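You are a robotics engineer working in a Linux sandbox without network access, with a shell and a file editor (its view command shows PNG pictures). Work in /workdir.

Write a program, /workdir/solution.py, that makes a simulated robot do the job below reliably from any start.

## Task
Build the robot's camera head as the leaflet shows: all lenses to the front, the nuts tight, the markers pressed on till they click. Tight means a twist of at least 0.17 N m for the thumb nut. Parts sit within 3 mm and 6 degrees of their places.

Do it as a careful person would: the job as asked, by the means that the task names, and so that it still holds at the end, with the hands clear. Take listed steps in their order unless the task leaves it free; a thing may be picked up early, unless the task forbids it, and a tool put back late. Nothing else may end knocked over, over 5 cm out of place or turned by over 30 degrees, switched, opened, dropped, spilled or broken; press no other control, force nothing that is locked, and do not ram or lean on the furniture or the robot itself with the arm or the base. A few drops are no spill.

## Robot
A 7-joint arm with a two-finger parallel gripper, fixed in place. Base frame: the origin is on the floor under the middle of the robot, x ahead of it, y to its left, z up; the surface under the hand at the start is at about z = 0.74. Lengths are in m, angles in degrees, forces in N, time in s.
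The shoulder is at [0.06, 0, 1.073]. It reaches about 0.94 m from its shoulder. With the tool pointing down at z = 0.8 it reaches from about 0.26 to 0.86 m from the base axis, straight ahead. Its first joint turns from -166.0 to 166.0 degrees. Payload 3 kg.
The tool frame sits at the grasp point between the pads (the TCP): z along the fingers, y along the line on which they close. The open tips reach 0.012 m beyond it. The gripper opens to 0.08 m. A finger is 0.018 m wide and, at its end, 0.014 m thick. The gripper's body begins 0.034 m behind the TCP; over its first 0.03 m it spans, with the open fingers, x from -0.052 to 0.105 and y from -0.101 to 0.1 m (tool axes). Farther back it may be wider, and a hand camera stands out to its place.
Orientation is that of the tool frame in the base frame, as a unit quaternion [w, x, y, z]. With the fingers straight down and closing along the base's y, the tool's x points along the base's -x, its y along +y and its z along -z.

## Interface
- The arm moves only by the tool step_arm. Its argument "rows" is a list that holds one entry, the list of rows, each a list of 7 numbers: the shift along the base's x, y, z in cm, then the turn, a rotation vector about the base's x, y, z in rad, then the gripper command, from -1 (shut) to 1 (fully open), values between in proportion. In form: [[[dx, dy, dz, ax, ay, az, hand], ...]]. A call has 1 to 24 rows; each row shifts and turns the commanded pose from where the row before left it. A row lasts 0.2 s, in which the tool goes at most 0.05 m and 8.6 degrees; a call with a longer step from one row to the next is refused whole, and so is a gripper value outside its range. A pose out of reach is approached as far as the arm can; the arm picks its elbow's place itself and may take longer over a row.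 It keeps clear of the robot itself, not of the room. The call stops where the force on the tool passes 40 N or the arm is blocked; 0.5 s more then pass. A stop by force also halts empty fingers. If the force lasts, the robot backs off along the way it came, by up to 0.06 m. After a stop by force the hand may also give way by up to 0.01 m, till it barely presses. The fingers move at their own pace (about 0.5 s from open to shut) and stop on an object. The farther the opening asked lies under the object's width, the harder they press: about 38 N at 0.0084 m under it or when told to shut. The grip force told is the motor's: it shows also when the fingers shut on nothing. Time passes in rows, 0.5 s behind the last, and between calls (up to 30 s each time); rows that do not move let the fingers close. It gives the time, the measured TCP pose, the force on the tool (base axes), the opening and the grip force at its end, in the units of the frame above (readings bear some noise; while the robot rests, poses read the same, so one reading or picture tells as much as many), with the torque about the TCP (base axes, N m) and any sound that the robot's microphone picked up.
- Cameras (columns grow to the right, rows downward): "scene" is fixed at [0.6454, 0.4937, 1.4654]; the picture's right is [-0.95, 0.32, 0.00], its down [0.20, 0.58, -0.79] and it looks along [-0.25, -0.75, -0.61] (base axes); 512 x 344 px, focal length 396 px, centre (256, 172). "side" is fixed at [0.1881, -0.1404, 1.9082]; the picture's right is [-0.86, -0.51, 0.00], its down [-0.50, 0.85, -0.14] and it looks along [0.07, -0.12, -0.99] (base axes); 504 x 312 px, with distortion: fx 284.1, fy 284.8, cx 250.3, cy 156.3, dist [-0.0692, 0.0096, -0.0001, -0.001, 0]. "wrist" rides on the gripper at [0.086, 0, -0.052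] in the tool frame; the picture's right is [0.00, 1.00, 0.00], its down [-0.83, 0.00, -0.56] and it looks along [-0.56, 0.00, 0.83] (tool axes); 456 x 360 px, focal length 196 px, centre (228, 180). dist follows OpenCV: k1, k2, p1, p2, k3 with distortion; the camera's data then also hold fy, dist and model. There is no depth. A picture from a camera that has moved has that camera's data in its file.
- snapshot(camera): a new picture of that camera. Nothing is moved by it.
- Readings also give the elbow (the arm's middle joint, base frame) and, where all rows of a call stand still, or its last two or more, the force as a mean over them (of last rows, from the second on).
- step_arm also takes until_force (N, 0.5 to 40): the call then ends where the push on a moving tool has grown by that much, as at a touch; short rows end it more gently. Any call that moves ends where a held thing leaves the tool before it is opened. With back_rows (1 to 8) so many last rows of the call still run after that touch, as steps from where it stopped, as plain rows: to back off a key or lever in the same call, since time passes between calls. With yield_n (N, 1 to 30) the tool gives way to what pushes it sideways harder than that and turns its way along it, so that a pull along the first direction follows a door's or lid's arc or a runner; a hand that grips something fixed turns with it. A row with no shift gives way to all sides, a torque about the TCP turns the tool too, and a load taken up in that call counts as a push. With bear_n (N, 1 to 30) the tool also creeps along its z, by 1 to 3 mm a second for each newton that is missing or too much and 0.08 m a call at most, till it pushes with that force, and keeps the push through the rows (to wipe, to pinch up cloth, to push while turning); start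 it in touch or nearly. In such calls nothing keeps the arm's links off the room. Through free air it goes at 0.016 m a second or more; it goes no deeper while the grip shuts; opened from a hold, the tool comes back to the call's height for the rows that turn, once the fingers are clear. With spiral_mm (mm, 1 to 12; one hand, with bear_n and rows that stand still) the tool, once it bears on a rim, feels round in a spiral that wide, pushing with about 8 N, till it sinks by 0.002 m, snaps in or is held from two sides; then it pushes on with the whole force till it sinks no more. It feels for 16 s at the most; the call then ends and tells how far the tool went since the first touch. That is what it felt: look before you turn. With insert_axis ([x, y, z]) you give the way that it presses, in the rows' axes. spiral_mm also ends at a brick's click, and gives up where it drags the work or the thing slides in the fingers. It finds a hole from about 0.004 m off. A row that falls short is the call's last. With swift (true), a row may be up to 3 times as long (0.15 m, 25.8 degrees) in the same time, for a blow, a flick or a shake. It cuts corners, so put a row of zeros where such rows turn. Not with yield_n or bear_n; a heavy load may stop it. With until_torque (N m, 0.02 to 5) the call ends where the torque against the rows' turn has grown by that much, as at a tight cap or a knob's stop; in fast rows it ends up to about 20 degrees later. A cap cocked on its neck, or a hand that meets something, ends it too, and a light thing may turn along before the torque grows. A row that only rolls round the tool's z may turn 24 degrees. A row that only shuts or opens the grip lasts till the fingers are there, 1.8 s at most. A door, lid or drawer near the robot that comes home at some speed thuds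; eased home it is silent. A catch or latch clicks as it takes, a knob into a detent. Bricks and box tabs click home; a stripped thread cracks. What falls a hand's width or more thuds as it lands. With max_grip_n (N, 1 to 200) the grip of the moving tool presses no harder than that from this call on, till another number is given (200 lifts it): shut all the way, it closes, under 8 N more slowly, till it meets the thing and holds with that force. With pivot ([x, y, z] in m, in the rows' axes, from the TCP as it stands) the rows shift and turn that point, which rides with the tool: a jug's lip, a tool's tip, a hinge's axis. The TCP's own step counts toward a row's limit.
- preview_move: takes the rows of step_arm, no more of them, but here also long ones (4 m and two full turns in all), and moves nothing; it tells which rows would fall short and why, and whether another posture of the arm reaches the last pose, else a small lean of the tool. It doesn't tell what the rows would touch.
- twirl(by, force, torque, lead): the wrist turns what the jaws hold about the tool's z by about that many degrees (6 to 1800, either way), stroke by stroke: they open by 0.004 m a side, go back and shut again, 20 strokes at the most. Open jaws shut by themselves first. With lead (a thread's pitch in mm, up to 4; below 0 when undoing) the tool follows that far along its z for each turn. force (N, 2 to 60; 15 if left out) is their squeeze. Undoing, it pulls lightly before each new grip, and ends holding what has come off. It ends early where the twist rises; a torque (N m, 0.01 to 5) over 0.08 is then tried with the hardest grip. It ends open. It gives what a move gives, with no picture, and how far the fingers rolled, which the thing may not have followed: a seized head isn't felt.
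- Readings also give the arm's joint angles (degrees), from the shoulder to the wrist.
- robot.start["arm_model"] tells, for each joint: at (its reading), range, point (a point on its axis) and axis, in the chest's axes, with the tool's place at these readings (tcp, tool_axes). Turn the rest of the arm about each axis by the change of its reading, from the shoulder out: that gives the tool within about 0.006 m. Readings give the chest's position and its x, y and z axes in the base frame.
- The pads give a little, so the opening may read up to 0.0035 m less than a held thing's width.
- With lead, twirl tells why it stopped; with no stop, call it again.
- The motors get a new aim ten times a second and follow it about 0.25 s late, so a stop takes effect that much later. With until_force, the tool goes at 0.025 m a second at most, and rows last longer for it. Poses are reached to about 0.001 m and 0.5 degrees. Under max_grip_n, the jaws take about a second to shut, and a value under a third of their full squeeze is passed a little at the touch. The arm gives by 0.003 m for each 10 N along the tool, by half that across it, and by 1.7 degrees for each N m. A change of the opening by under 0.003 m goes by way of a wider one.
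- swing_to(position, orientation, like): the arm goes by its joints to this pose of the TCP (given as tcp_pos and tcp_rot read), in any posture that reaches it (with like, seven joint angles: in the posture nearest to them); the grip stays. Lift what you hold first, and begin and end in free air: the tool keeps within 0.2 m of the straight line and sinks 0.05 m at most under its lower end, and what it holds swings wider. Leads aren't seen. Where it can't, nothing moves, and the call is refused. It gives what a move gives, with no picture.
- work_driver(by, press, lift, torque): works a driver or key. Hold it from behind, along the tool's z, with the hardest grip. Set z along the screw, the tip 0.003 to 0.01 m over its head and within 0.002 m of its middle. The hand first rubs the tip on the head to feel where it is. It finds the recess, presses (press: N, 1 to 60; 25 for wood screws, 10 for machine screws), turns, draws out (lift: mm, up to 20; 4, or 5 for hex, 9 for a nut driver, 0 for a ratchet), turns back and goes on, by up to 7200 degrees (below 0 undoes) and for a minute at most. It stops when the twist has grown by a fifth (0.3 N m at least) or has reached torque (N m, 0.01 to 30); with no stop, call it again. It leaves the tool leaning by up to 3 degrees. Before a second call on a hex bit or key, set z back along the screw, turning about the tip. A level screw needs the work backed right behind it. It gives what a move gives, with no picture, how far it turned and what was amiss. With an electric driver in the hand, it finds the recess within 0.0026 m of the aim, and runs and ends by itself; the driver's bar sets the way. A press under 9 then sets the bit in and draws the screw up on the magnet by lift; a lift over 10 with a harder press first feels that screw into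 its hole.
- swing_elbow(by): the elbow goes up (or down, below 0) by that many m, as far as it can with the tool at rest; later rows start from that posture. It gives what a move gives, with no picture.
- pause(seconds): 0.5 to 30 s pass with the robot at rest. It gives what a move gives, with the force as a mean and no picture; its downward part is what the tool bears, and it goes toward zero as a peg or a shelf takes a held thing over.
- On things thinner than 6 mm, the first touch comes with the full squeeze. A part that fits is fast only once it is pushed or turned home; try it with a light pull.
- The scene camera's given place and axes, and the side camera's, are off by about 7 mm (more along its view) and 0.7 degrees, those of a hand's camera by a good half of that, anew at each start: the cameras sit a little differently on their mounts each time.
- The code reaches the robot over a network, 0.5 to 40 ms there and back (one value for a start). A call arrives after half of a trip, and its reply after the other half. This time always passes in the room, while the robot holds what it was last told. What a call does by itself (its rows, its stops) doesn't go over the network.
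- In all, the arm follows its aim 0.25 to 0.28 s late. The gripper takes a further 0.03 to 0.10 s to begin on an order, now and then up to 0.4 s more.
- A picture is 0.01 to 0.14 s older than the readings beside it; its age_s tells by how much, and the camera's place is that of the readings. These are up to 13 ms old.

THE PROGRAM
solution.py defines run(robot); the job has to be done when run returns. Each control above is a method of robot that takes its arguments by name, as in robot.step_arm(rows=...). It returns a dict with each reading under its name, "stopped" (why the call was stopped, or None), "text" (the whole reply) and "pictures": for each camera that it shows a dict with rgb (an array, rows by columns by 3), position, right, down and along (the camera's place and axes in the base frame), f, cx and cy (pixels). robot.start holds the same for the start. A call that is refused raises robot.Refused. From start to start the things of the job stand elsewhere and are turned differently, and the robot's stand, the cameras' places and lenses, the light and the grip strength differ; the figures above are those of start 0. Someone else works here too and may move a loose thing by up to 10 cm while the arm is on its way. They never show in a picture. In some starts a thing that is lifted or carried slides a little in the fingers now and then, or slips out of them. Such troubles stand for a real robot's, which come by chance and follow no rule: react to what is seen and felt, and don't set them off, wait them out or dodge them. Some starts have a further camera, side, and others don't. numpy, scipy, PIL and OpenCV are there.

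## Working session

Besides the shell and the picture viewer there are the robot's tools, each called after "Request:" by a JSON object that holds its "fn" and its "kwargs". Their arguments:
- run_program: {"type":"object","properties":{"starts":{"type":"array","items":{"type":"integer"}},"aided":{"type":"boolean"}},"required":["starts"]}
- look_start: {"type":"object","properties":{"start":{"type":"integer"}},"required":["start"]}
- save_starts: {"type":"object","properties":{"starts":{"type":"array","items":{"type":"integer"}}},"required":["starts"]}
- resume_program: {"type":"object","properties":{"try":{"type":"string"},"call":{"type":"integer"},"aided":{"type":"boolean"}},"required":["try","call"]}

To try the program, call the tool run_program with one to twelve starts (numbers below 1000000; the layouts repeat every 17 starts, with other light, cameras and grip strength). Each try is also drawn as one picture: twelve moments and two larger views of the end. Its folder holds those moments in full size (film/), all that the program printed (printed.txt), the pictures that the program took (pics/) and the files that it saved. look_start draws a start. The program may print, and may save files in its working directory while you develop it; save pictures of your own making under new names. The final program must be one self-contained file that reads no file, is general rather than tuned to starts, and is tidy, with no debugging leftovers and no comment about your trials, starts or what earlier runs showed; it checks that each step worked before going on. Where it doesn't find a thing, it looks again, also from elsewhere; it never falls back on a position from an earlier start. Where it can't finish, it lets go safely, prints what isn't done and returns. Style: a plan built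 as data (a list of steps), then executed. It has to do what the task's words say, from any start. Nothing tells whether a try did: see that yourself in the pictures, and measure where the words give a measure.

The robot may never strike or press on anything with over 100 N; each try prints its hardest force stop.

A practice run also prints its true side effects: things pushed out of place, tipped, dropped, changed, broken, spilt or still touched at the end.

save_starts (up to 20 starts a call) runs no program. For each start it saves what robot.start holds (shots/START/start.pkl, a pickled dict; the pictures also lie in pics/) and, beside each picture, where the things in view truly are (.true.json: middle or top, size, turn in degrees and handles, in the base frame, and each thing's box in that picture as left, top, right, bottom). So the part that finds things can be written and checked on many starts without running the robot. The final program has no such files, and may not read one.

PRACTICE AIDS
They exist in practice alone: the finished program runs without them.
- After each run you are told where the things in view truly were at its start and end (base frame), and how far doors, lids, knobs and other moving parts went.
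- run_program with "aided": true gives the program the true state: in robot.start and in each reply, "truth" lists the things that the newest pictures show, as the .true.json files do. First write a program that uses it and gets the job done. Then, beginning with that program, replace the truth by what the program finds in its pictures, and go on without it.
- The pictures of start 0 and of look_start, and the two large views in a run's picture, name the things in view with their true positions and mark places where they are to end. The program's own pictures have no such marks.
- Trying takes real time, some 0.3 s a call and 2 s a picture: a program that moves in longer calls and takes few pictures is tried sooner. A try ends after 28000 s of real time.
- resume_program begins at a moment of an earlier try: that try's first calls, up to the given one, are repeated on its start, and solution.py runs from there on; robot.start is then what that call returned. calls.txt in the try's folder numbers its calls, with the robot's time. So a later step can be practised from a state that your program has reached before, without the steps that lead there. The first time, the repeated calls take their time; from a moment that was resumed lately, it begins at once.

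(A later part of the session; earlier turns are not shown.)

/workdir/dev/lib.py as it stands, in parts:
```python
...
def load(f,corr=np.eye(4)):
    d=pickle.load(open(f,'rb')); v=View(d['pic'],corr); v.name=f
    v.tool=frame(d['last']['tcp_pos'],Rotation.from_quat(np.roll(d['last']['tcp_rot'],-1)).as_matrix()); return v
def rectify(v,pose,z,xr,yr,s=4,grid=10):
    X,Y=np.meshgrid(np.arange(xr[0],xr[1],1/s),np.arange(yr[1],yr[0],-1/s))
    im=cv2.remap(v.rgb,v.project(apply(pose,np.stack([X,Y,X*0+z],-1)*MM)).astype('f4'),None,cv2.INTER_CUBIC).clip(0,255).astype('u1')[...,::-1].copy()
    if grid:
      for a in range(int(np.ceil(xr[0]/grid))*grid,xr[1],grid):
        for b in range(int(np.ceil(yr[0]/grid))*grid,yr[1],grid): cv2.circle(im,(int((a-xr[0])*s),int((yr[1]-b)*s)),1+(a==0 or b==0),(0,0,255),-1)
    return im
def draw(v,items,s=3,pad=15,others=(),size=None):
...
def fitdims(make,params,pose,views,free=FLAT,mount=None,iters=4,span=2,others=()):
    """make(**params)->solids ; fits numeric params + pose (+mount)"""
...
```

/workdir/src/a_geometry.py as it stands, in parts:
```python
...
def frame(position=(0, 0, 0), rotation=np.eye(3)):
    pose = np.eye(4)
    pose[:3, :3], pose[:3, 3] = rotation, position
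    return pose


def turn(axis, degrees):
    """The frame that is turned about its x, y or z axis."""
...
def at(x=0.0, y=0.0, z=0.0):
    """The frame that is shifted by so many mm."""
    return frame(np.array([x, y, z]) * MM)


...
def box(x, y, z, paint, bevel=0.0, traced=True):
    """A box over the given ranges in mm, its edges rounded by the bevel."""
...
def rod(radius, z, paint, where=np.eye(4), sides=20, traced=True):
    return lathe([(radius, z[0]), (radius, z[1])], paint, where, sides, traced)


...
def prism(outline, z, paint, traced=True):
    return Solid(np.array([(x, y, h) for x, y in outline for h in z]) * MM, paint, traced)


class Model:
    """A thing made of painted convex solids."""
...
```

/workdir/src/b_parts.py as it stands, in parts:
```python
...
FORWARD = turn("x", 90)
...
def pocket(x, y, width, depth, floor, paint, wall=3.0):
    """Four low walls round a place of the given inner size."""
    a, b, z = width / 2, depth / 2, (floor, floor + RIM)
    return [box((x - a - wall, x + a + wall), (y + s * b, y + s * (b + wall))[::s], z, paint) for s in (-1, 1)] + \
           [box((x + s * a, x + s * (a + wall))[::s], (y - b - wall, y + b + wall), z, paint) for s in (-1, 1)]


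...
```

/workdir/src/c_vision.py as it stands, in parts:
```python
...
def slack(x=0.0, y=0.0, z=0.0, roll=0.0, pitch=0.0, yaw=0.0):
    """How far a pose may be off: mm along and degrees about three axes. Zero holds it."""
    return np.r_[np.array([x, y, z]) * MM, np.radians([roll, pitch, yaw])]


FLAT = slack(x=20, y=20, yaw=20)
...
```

View /workdir/v/a.png

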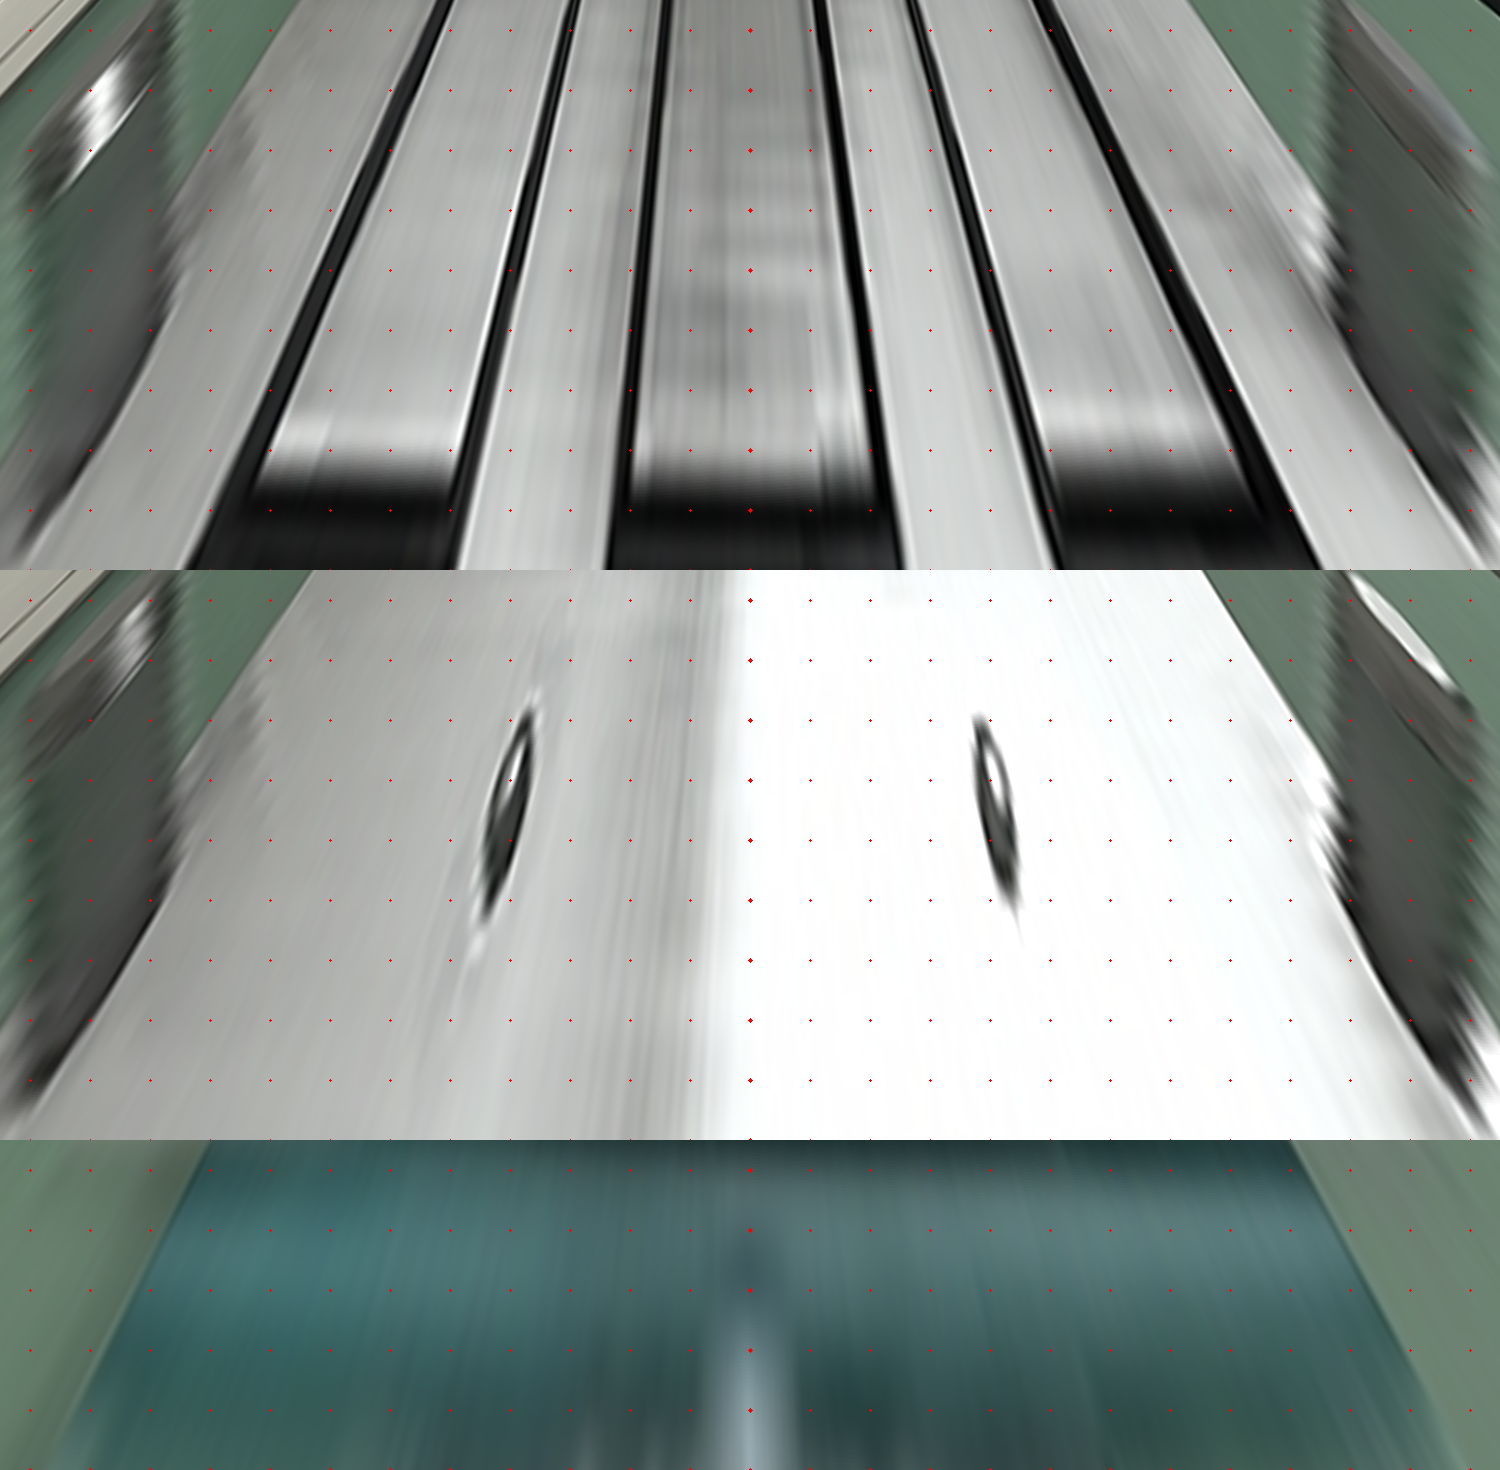

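```bash
cd /workdir; cat > dev/m1.py <<'EOF'
exec(open('dev/lib.py').read())
C=np.load('dev/C005.npy');P=np.load('dev/P005.npy')
def LV(n): return [load(f,C) for f in sorted(glob.glob(f'runs/009_start1/{n}_*.pkl')+glob.glob(f'runs/005_start1/{n}_*.pkl'))]
if __name__=='__main__':
  V=LV('base*')
  def make(sx,sy,r,px,py,pr,pt,fr,fh,ta,tb):
    s=[box((-120,120),(-44,44),(42,46.3),'metal',traced=False),rod(fr,(0,fh),'foot',sides=60),box((-ta,ta),(-tb,-44),(30,46),'teal')]
    s+=[rod(r,(46.3,92),'steel',at(a*sx,b*sy),12) for a in(-1,1) for b in (-1,1)]
    return s+[rod(pr,(46.3,pt),'steel',at(a*px,py),12) for a in (-1,1)]
  fitdims(make,dict(sx=108,sy=32,r=3,px=46,py=28,pr=2.5,pt=55,fr=74,fh=12,ta=96,tb=47),P,V,free=slack(),span=3,iters=6)
  T=frame([0.613,-0.293,0.74])@turn('z',-107)
  v=load('runs/005_start1/top_2.pkl',C); a=rectify(v,T,24,(-130,130),(-55,55),6)
  B=frame([0.333,0.206,0.74])@turn('z',119)
  b=np.hstack([rectify(load('runs/005_start1/board_2.pkl',C),B,z,(-65,65),(-25,25),6) for z in (2,22)])
  v=load('runs/009_start1/tray_3.pkl',C); c=rectify(v,frame([0.415,0.23,0.74])@turn('z',90),4,(-130,130),(-60,60),6)
  cv2.imwrite('v/a.png',np.vstack([a,b,c]))
EOF
python3 dev/m1.py
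```

```text
sx=108.08(0.02) sy=32.00(0.01) r=2.81(0.01) px=47.07(0.03) py=28.07(0.03) pr=2.41(0.02) pt=56.10(0.10) fr=73.83(0.02) fh=14.41(0.06) ta=94.74(0.08) tb=47.92(0.01) | pose [533.76 10.04 740.00 | 0.00 0.00 168.02] support 0.70 rms 0.23
```

View /workdir/v/a.png

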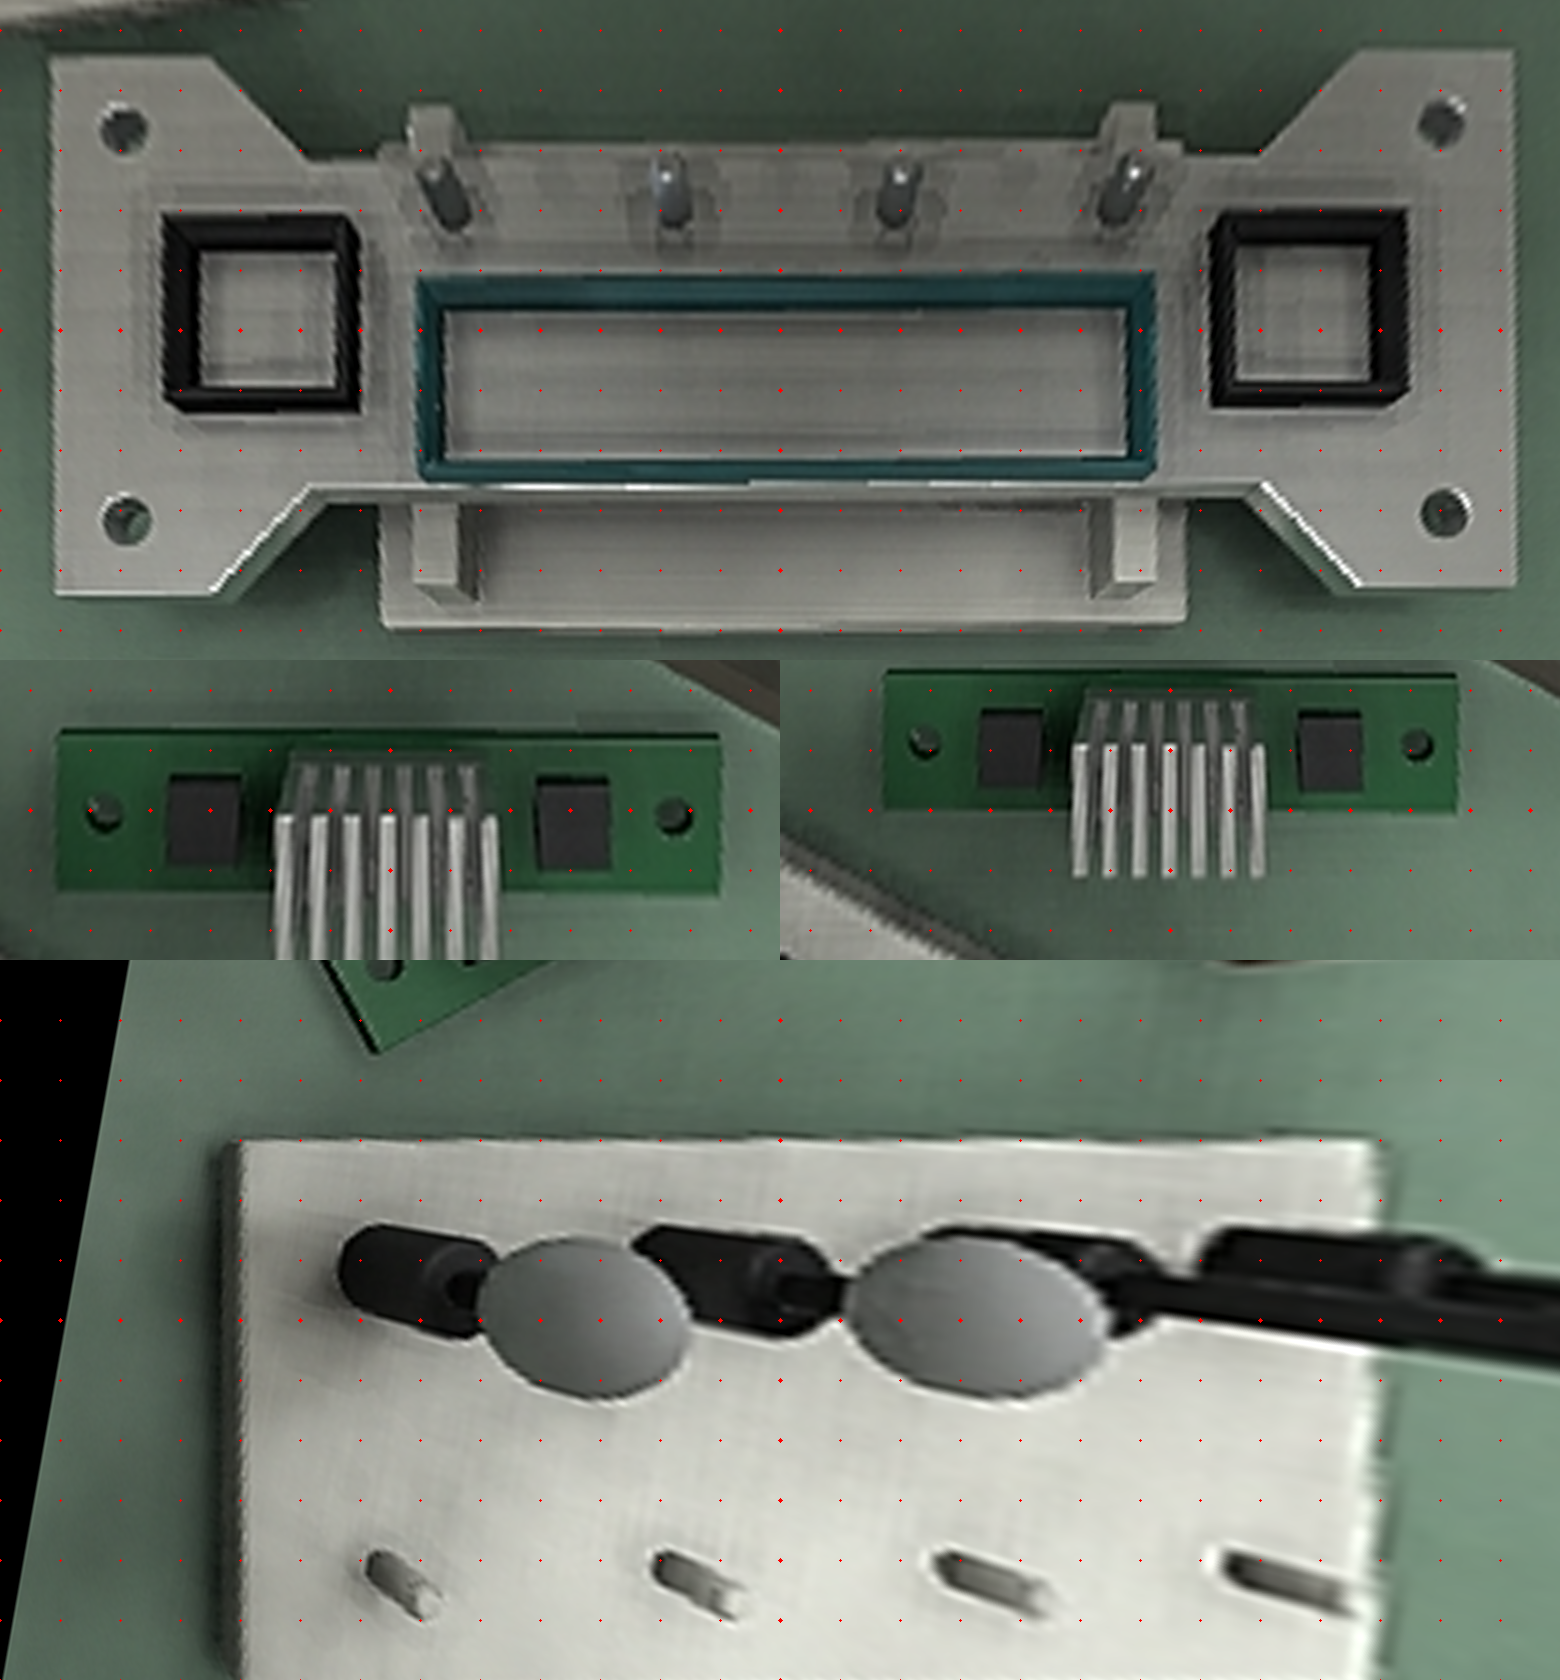

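```bash
cd /workdir; cat > dev/m2.py <<'EOF'
__name__='x';exec(open('dev/m1.py').read())
out=[]
def go(name,make,par,pose,V,free=FLAT,show=(0,3),s=3,span=3):
    print(name,end=': '); p,Q=fitdims(make,par,pose,V,free=free,span=span,iters=6); m=Model(make(**p))
    out.extend(draw(V[i],[(m,Q)],s,size=(400,330)) for i in show); return p,Q
def W(x,y,yaw): return frame([x,y,.74])@turn('z',yaw)
def top(z,a,b,n,x1,x2,hx,hy,hr,lx,ly,lw,lwall,rim,sy,sw,sd,swall,srim,p1,p2,py,pr,pt):
    global RIM
    s=[box((-a,a),(-n,n),(z-.3,z),'metal')]+[prism([(k*x1,-n),(k*x2,-b),(k*a,-b),(k*a,b),(k*x2,b),(k*x1,n)],(z-.3,z),'metal') for k in (-1,1)]
    s+=[rod(hr,(z-.1,z+.02),'steel',at(i*hx,j*hy)) for i in(-1,1) for j in (-1,1)]
    RIM=rim; s+=pocket(-lx,ly,lw,lw,z,'dark',lwall)+pocket(lx,ly,lw,lw,z,'dark',lwall); RIM=srim; s+=pocket(0,sy,sw,sd,z,'teal',swall)
    return s+[rod(pr,(z,pt),'steel',at(x,py),12) for x in (-p2,-p1,p1,p2)]+[box((-72,72),(-45,45),(0,4),'metal',traced=False)]
go('top',top,dict(z=26,a=120,b=44,n=27,x1=78,x2=94,hx=108,hy=32,hr=4,lx=84,ly=0,lw=24,lwall=3,rim=5,sy=-11,sw=112,sd=26,swall=3,srim=4,p1=18,p2=54,py=18,pr=2.5,pt=35),W(.613,-.293,-107.3),LV('top'),s=1.2,show=(2,4))
def board(a,b,t,hx,hr,cx,cw,ch,sa,sb,sh):
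    return [box((-a,a),(-b,b),(0,t),'green')]+[box((k*cx-cw,k*cx+cw),(-cw,cw),(t,ch),'dark') for k in (-1,1)]+[rod(hr,(t-.1,t+.02),'table',at(k*hx,0)) for k in (-1,1)]+[box((-sa,sa),(-sb,sb),(t,sh),'metal')]
go('board',board,dict(a=55,b=13,t=2,hx=47,hr=3.2,cx=30,cw=6,ch=4,sa=16,sb=11,sh=22),W(.333,.206,119),LV('board'),s=2.4,show=(0,2))
def cam(paint):
  def f(a,b,h,lz,lr,le):
    return [box((-a,a),(-b,b),(0,h),paint,1.5),rod(lr,(b,le),'dark',at(z=lz)@FORWARD)]
  return f
go('orange',cam('orange'),dict(a=18,b=17,h=34,lz=17,lr=10,le=25),W(.625,.322,42)@at(y=4),LV('orange'))
def blue(a,b,h,lz,lr,le,nr,ne):
    return [box((-a,a),(-b,b),(0,h),'blue',1.5),rod(nr,(b,ne),'dark',at(z=lz)@FORWARD),rod(lr,(ne,le),'dark',at(z=lz)@FORWARD)]
go('blue',blue,dict(a=15,b=17,h=32,lz=16,lr=11,le=39,nr=9,ne=22),W(.53,.245,-69)@at(y=11),LV('blue'))
def lamp(a,b,h,lz,lr,le): return [box((-a,a),(-b,b),(0,h),'yellow',1.),rod(lr,(b,le),'metal',at(z=lz)@FORWARD)]
go('lamp',lamp,dict(a=11,b=11,h=30,lz=18,lr=9,le=14),W(.365,-.432,-112)@at(y=1.5),LV('lamp'),show=(2,9),s=4)
def spacer(r,h,hr): return [rod(r,(0,h),'red'),rod(hr,(h-.1,h+.02),'bore')]
go('spacer',spacer,dict(r=7.5,h=42,hr=3.6),W(.499,.357,0),LV('spacer'),free=slack(9,9),s=4)
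def nut(r,h,z0,hr): return [rod(r,(z0,h),'brass'),rod(7,(0,z0),'brass',traced=False),rod(hr,(h-.1,h+.02),'bore')]
go('nut',nut,dict(r=12,h=15,z0=5,hr=3),W(.421,-.292,0),LV('nut')[:-1],free=slack(9,9),show=(1,8),s=6)
def sensor(a,b,h): return [box((-a,a),(-b,b),(0,h),'dark',3)]
V=[load(f,C) for f in sorted(glob.glob('runs/009_start1/sensor_*.pkl'))]
go('sensor',sensor,dict(a=55,b=12,h=27),W(.569,-.497,-24),V,s=2,show=(0,4))
cv2.imwrite('v/a.png',np.vstack([np.hstack(out[i:i+4]) for i in range(0,16,4)]))
EOF
python3 dev/m2.py
```

```text
top: z=26.44(0.01) a=119.70(0.02) b=43.81(0.03) n=26.91(0.04) x1=78.10(0.06) x2=94.01(0.08) hx=107.99(0.03) hy=32.01(0.03) hr=3.90(0.02) lx=84.03(0.01) ly=0.05(0.02) lw=23.64(0.04) lwall=2.70(0.02) rim=4.83(0.04) sy=-10.87(0.02) sw=111.74(0.05) sd=25.60(0.03) swall=2.66(0.02) srim=4.50(0.04) p1=18.00(0.04) p2=54.02(0.04) py=18.05(0.03) pr=2.93(0.02) pt=35.24(0.10) | pose [612.72 -293.53 740.00 | 0.00 0.00 -106.63] support 0.89 rms 0.23
board: a=55.09(0.05) b=12.97(0.03) t=3.24(0.09) hx=46.89(0.09) hr=2.53(0.06) cx=29.14(0.08) cw=6.95(0.06) ch=6.12(0.18) sa=15.87(0.06) sb=10.72(0.06) sh=22.51(0.14) | pose [333.09 205.89 740.00 | 0.00 0.00 118.56] support 0.75 rms 0.24
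orange: a=17.63(0.02) b=16.71(0.03) h=33.90(0.04) lz=19.54(0.08) lr=10.72(0.05) le=24.77(0.06) | pose [622.66 325.26 740.00 | 0.00 0.00 41.82] support 0.86 rms 0.27
blue: a=14.82(0.04) b=16.85(0.04) h=32.28(0.10) lz=18.21(0.12) lr=10.61(0.05) le=38.82(0.08) nr=8.81(0.12) ne=21.69(0.19) | pose [539.86 248.46 740.00 | 0.00 0.00 -69.39] support 0.87 rms 0.20
lamp: a=10.59(0.03) b=10.78(0.02) h=30.29(0.05) lz=19.21(0.10) lr=9.01(0.07) le=14.01(0.07) | pose [366.58 -432.36 740.00 | 0.00 0.00 -111.52] support 0.78 rms 0.31
spacer: r=7.28(0.02) h=42.70(0.07) hr=3.44(0.16) | pose [499.25 357.04 740.00 | 0.00 0.00 0.00] support 0.79 rms 0.18
nut: r=12.41(0.03) h=15.06(0.07) z0=5.95(0.10) hr=3.15(0.10) | pose [420.53 -291.69 740.00 | 0.00 0.00 0.00] support 0.78 rms 0.29
sensor: a=54.63(0.04) b=11.51(0.02) h=27.12(0.04) | pose [569.14 -496.85 740.00 | 0.00 0.00 -23.74] support 0.87 rms 0.31
```

View /workdir/v/a.png

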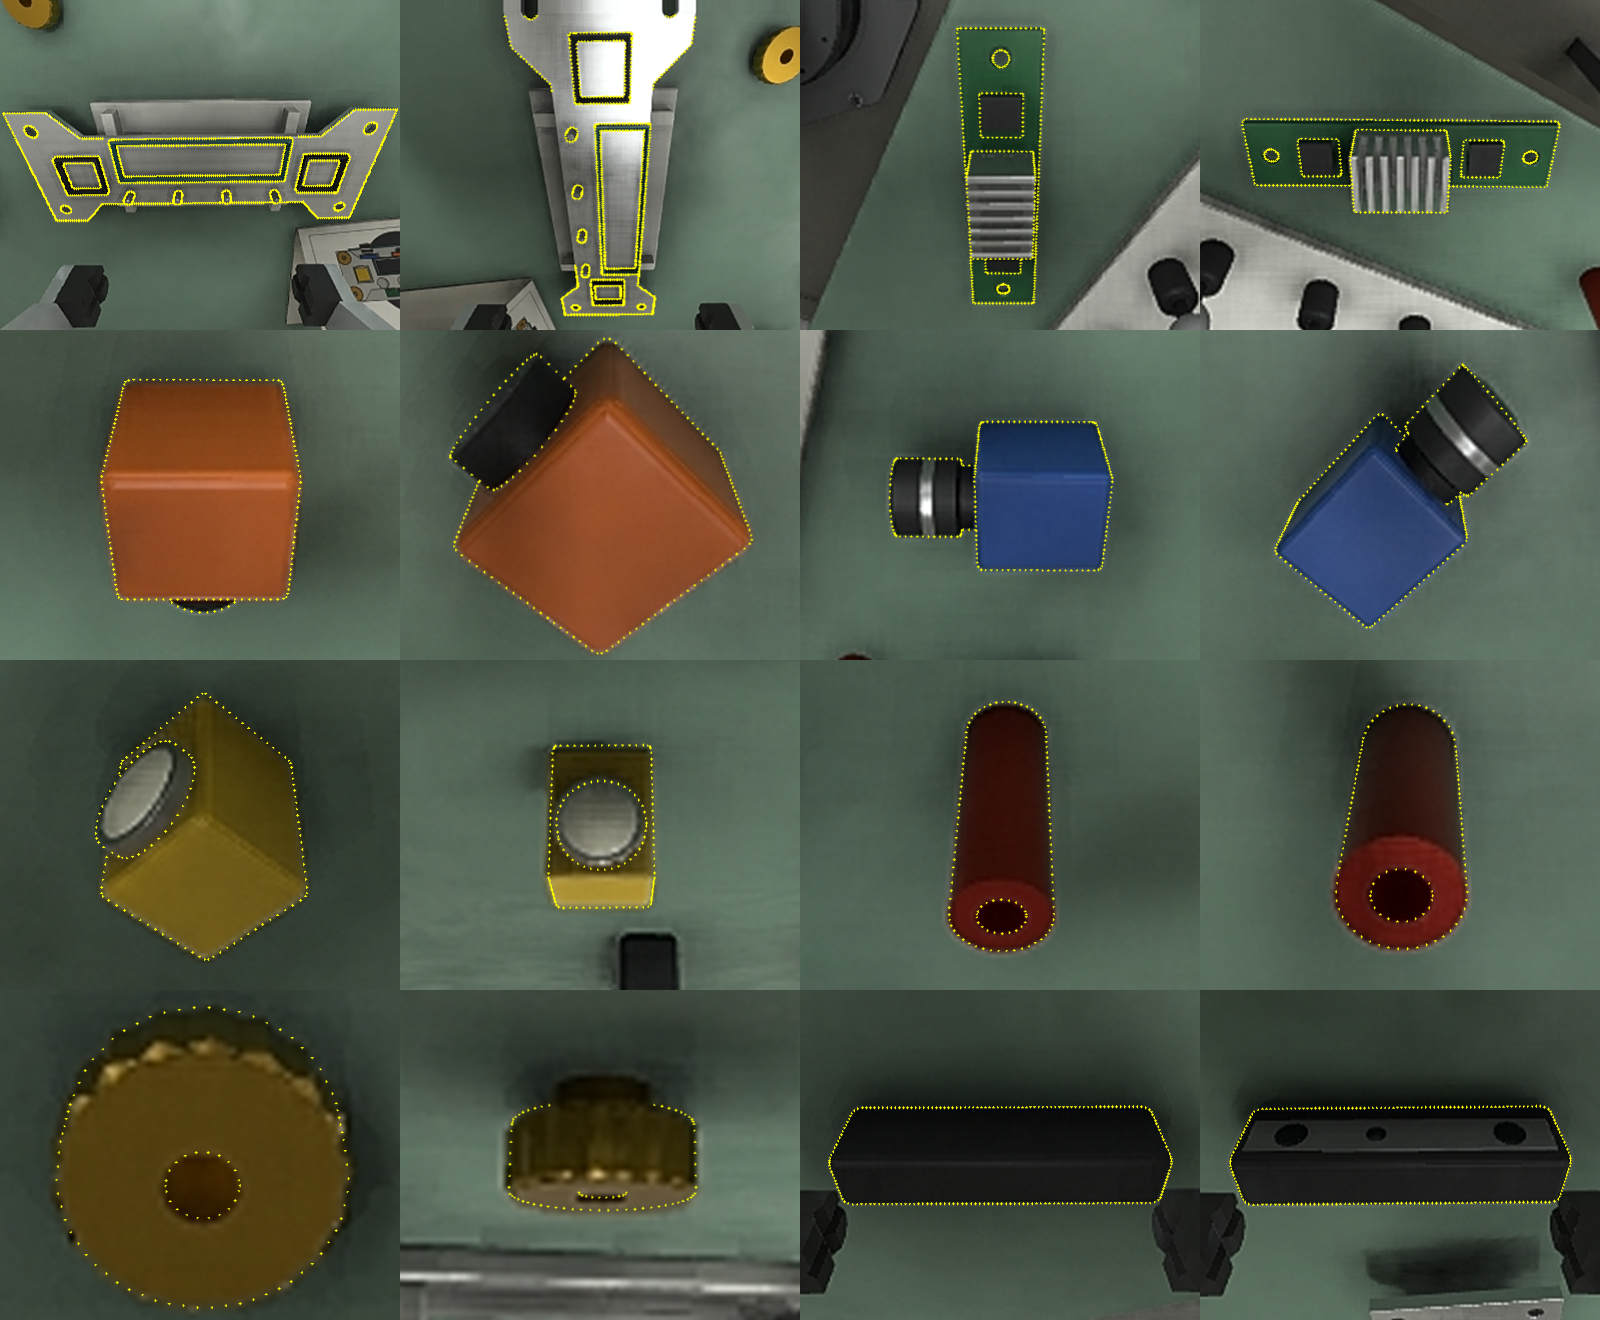

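```bash
cd /workdir && ls -R src dev | head -60 && wc -l src/*.py dev/*.py
```

```text
dev:
C005.npy
P005.npy
cal1.py
cal2.py
dbg.py
e1.py
e2.py
e3.py
e4.py
kin.py
leaf.py
lib.py
m1.py
m2.py
show.py
tools.py
xlib.py

src:
a_geometry.py
b_parts.py
c_vision.py
e_arm.py
  167 src/a_geometry.py
   34 src/b_parts.py
  177 src/c_vision.py
  147 src/e_arm.py
   15 dev/cal1.py
   16 dev/cal2.py
    5 dev/dbg.py
   16 dev/e1.py
   30 dev/e2.py
   37 dev/e3.py
   25 dev/e4.py
    8 dev/kin.py
    8 dev/leaf.py
   61 dev/lib.py
   16 dev/m1.py
   34 dev/m2.py
    9 dev/show.py
   16 dev/tools.py
   50 dev/xlib.py
  871 total
```

```bash
cd /workdir && cat src/a_geometry.py src/b_parts.py
```

```text
import itertools
from collections import namedtuple

import cv2
import numpy as np
from scipy.optimize import least_squares
from scipy.spatial import ConvexHull
from scipy.spatial.transform import Rotation

MM = 0.001
UP = np.array([0.0, 0.0, 1.0])


# ---------------------------------------------------------------- frames

def frame(position=(0, 0, 0), rotation=np.eye(3)):
    pose = np.eye(4)
    pose[:3, :3], pose[:3, 3] = rotation, position
    return pose


def turn(axis, degrees):
    """The frame that is turned about its x, y or z axis."""
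    c, s = np.cos(np.radians(degrees)), np.sin(np.radians(degrees))
    i, j = {"x": (1, 2), "y": (2, 0), "z": (0, 1)}[axis]
    pose = np.eye(4)
    pose[i, i], pose[i, j], pose[j, i], pose[j, j] = c, -s, s, c
    return pose


def at(x=0.0, y=0.0, z=0.0):
    """The frame that is shifted by so many mm."""
    return frame(np.array([x, y, z]) * MM)


def twist(six):
    """The frame that is shifted by the first three numbers and turned by the last three."""
    return frame(six[:3], cv2.Rodrigues(np.array(six[3:], float))[0])


def inverse(pose):
    return frame(-pose[:3, :3].T @ pose[:3, 3], pose[:3, :3].T)


def apply(pose, points):
    return points @ pose[:3, :3].T + pose[:3, 3]


def shifted(pose, by):
    return frame(pose[:3, 3] + by, pose[:3, :3])


def rotation_between(a, b):
    """The rotation vector, in base axes, that turns frame a into frame b."""
    return Rotation.from_matrix(b[:3, :3] @ a[:3, :3].T).as_rotvec()


def unit(v):
    return v / np.maximum(np.linalg.norm(v, axis=-1, keepdims=True), 1e-12)


def angle_between(a, b):
    return np.degrees(np.arccos(np.clip(unit(a) @ unit(b), -1, 1)))


def heading(pose):
    return np.degrees(np.arctan2(pose[1, 0], pose[0, 0]))


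def wrap(degrees):
    return (degrees + 180) % 360 - 180


# ---------------------------------------------------------------- shapes

Solid = namedtuple("Solid", "points paint traced")


def box(x, y, z, paint, bevel=0.0, traced=True):
    """A box over the given ranges in mm, its edges rounded by the bevel."""
    low, high = np.array([x, y, z], float).T
    signs = np.array(list(itertools.product((-1, 1), repeat=3)))
    core = (low + high) / 2 + signs * ((high - low) / 2 - bevel)
    outward = unit(np.array(list(itertools.product((0, 1), repeat=3))[1:], float))
    points = core[:, None] + bevel * signs[:, None] * outward
    return Solid(np.unique(points.reshape(-1, 3), axis=0) * MM, paint, traced)


def lathe(profile, paint, where=np.eye(4), sides=20, traced=True):
    """A solid of revolution from (radius, height) pairs in mm."""
    a = np.arange(sides) * 2 * np.pi / sides
    mean = 2 / (1 + np.cos(np.pi / sides))
    points = [(mean * r * np.cos(t), mean * r * np.sin(t), z) for r, z in profile for t in a]
    return Solid(apply(where, np.array(points) * MM), paint, traced)


def rod(radius, z, paint, where=np.eye(4), sides=20, traced=True):
    return lathe([(radius, z[0]), (radius, z[1])], paint, where, sides, traced)


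def ball(radius, z, paint):
    a = np.radians(np.arange(-81, 82, 18))
    return lathe(list(zip(1.006 * radius * np.cos(a), z + 1.006 * radius * np.sin(a))), paint)


def prism(outline, z, paint, traced=True):
    return Solid(np.array([(x, y, h) for x, y in outline for h in z]) * MM, paint, traced)


class Model:
    """A thing made of painted convex solids."""

    def __init__(self, solids, spacing=1.5 * MM):
        self.solids = solids
        planes, self.first, edges = [], [], []
        for index, solid in enumerate(solids):
            hull = ConvexHull(solid.points)
            self.first.append(sum(map(len, planes)))
            planes.append(np.unique(hull.equations.round(7) + 0.0, axis=0))
            if solid.traced:
                edges += self._edges(hull, index, spacing)
        self.planes = np.vstack(planes)
        self.paints = np.array([PAINT[s.paint] for s in solids])
        self.corners = np.vstack([s.points for s in solids])
        self.middle = (self.corners.min(0) + self.corners.max(0)) / 2
        self.radius = np.linalg.norm(self.corners - self.middle, axis=1).max()
        self.edges = np.array(edges).reshape(-1, 14)

    @staticmethod
    def _edges(hull, index, spacing):
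        """Rows of point, direction, the normals of both faces, length and solid."""
        rows = []
        for face, (corners, neighbours) in enumerate(zip(hull.simplices, hull.neighbors)):
            for k, other in enumerate(neighbours):
                n, m = hull.equations[face, :3], hull.equations[other, :3]
                if other > face and n @ m < 0.99999:
                    a, b = hull.points[np.delete(corners, k)]
                    length = np.linalg.norm(b - a)
                    count = max(1, round(length / spacing))
                    rows += [(*(a + (b - a) * (i + 0.5) / count), *((b - a) / length), *n, *m,
                              length / count, index) for i in range(count)]
        return rows

    def cast(self, origin, rays):
        """How far each ray runs till it meets the model, and the solid that it meets."""
        reach, which = np.full(len(rays), np.inf), np.zeros(len(rays), int)
        offset = self.middle - origin
        near = np.flatnonzero(offset @ offset - (rays @ offset) ** 2 < self.radius ** 2)
        if len(near):
            slope = (self.planes[:, :3] @ rays[near].T).astype(np.float32)
            slope[slope == 0] = 1e-12
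            run = (-(self.planes[:, :3] @ origin + self.planes[:, 3])).astype(np.float32)[:, None] / slope
            enter = np.maximum.reduceat(np.where(slope < 0, run, -np.inf), self.first)
            leave = np.minimum.reduceat(np.where(slope > 0, run, np.inf), self.first)
            enter[(enter > leave) | (enter < 0)] = np.inf
            reach[near], which[near] = enter.min(0), enter.argmin(0)
        return reach, which

    def outline(self, eye):
        """The edge samples that bound a solid as seen from the eye, with the way out of it."""
        sight = eye - self.edges[:, :3]
        a, b = (sight * self.edges[:, 6:9]).sum(1), (sight * self.edges[:, 9:12]).sum(1)
        rows = self.edges[a * b < 0]
        outward = unit(np.cross(rows[:, 3:6], eye - rows[:, :3]))
        outward *= np.sign((outward * (rows[:, 6:9] + rows[:, 9:12])).sum(1))[:, None]
        return rows[:, :3], rows[:, 3:6], outward, rows[:, 12], rows[:, 13].astype(int)


# ---------------------------------------------------------------- the parts
# Sizes in mm. Each part's origin lies under the middle of its body, its front faces -y.

COLOURS = {
    "table": (100, 128, 102), "metal": (160, 158, 155), "white": (205, 203, 195), "ball": (150, 150, 150),
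    "dark": (34, 34, 34), "foot": (62, 62, 64), "steel": (95, 95, 95), "teal": (28, 85, 90),
    "blue": (38, 62, 125), "orange": (170, 78, 32), "red": (115, 28, 20), "yellow": (150, 118, 24),
    "brass": (125, 88, 22), "bore": (42, 22, 12), "green": (40, 88, 48), "hand": (130, 134, 134),
}
PAINT = {name: index for index, name in enumerate(COLOURS)}
FORWARD = turn("x", 90)
STUDS = [(-108, -32), (-108, 32), (108, -32), (108, 32)]
DECK = 40.0
RIM = 4.0


def pocket(x, y, width, depth, floor, paint, wall=3.0):
    """Four low walls round a place of the given inner size."""
    a, b, z = width / 2, depth / 2, (floor, floor + RIM)
    return [box((x - a - wall, x + a + wall), (y + s * b, y + s * (b + wall))[::s], z, paint) for s in (-1, 1)] + \
           [box((x + s * a, x + s * (a + wall))[::s], (y - b - wall, y + b + wall), z, paint) for s in (-1, 1)]


def base_solids():
    solids = [box((-120, 120), (-44, 44), (DECK - 5, DECK), "metal"),
              rod(74, (0, 12), "foot", sides=40, traced=False),
              box((-96, 96), (-47, -44), (DECK - 20, DECK), "teal", traced=False)]
    for x, width, depth in ((-62, 32, 36), (0, 38, 36), (62, 32, 36)):
        solids += pocket(x, -16, width, depth, DECK, "dark")
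    solids += [rod(3, (DECK, 105), "steel", at(x, y), 12, traced=False) for x, y in STUDS]
    solids += [rod(2.5, (DECK, DECK + 10), "steel", at(x, 28), 12, traced=False) for x in (-46, 46)]
    return solids
```

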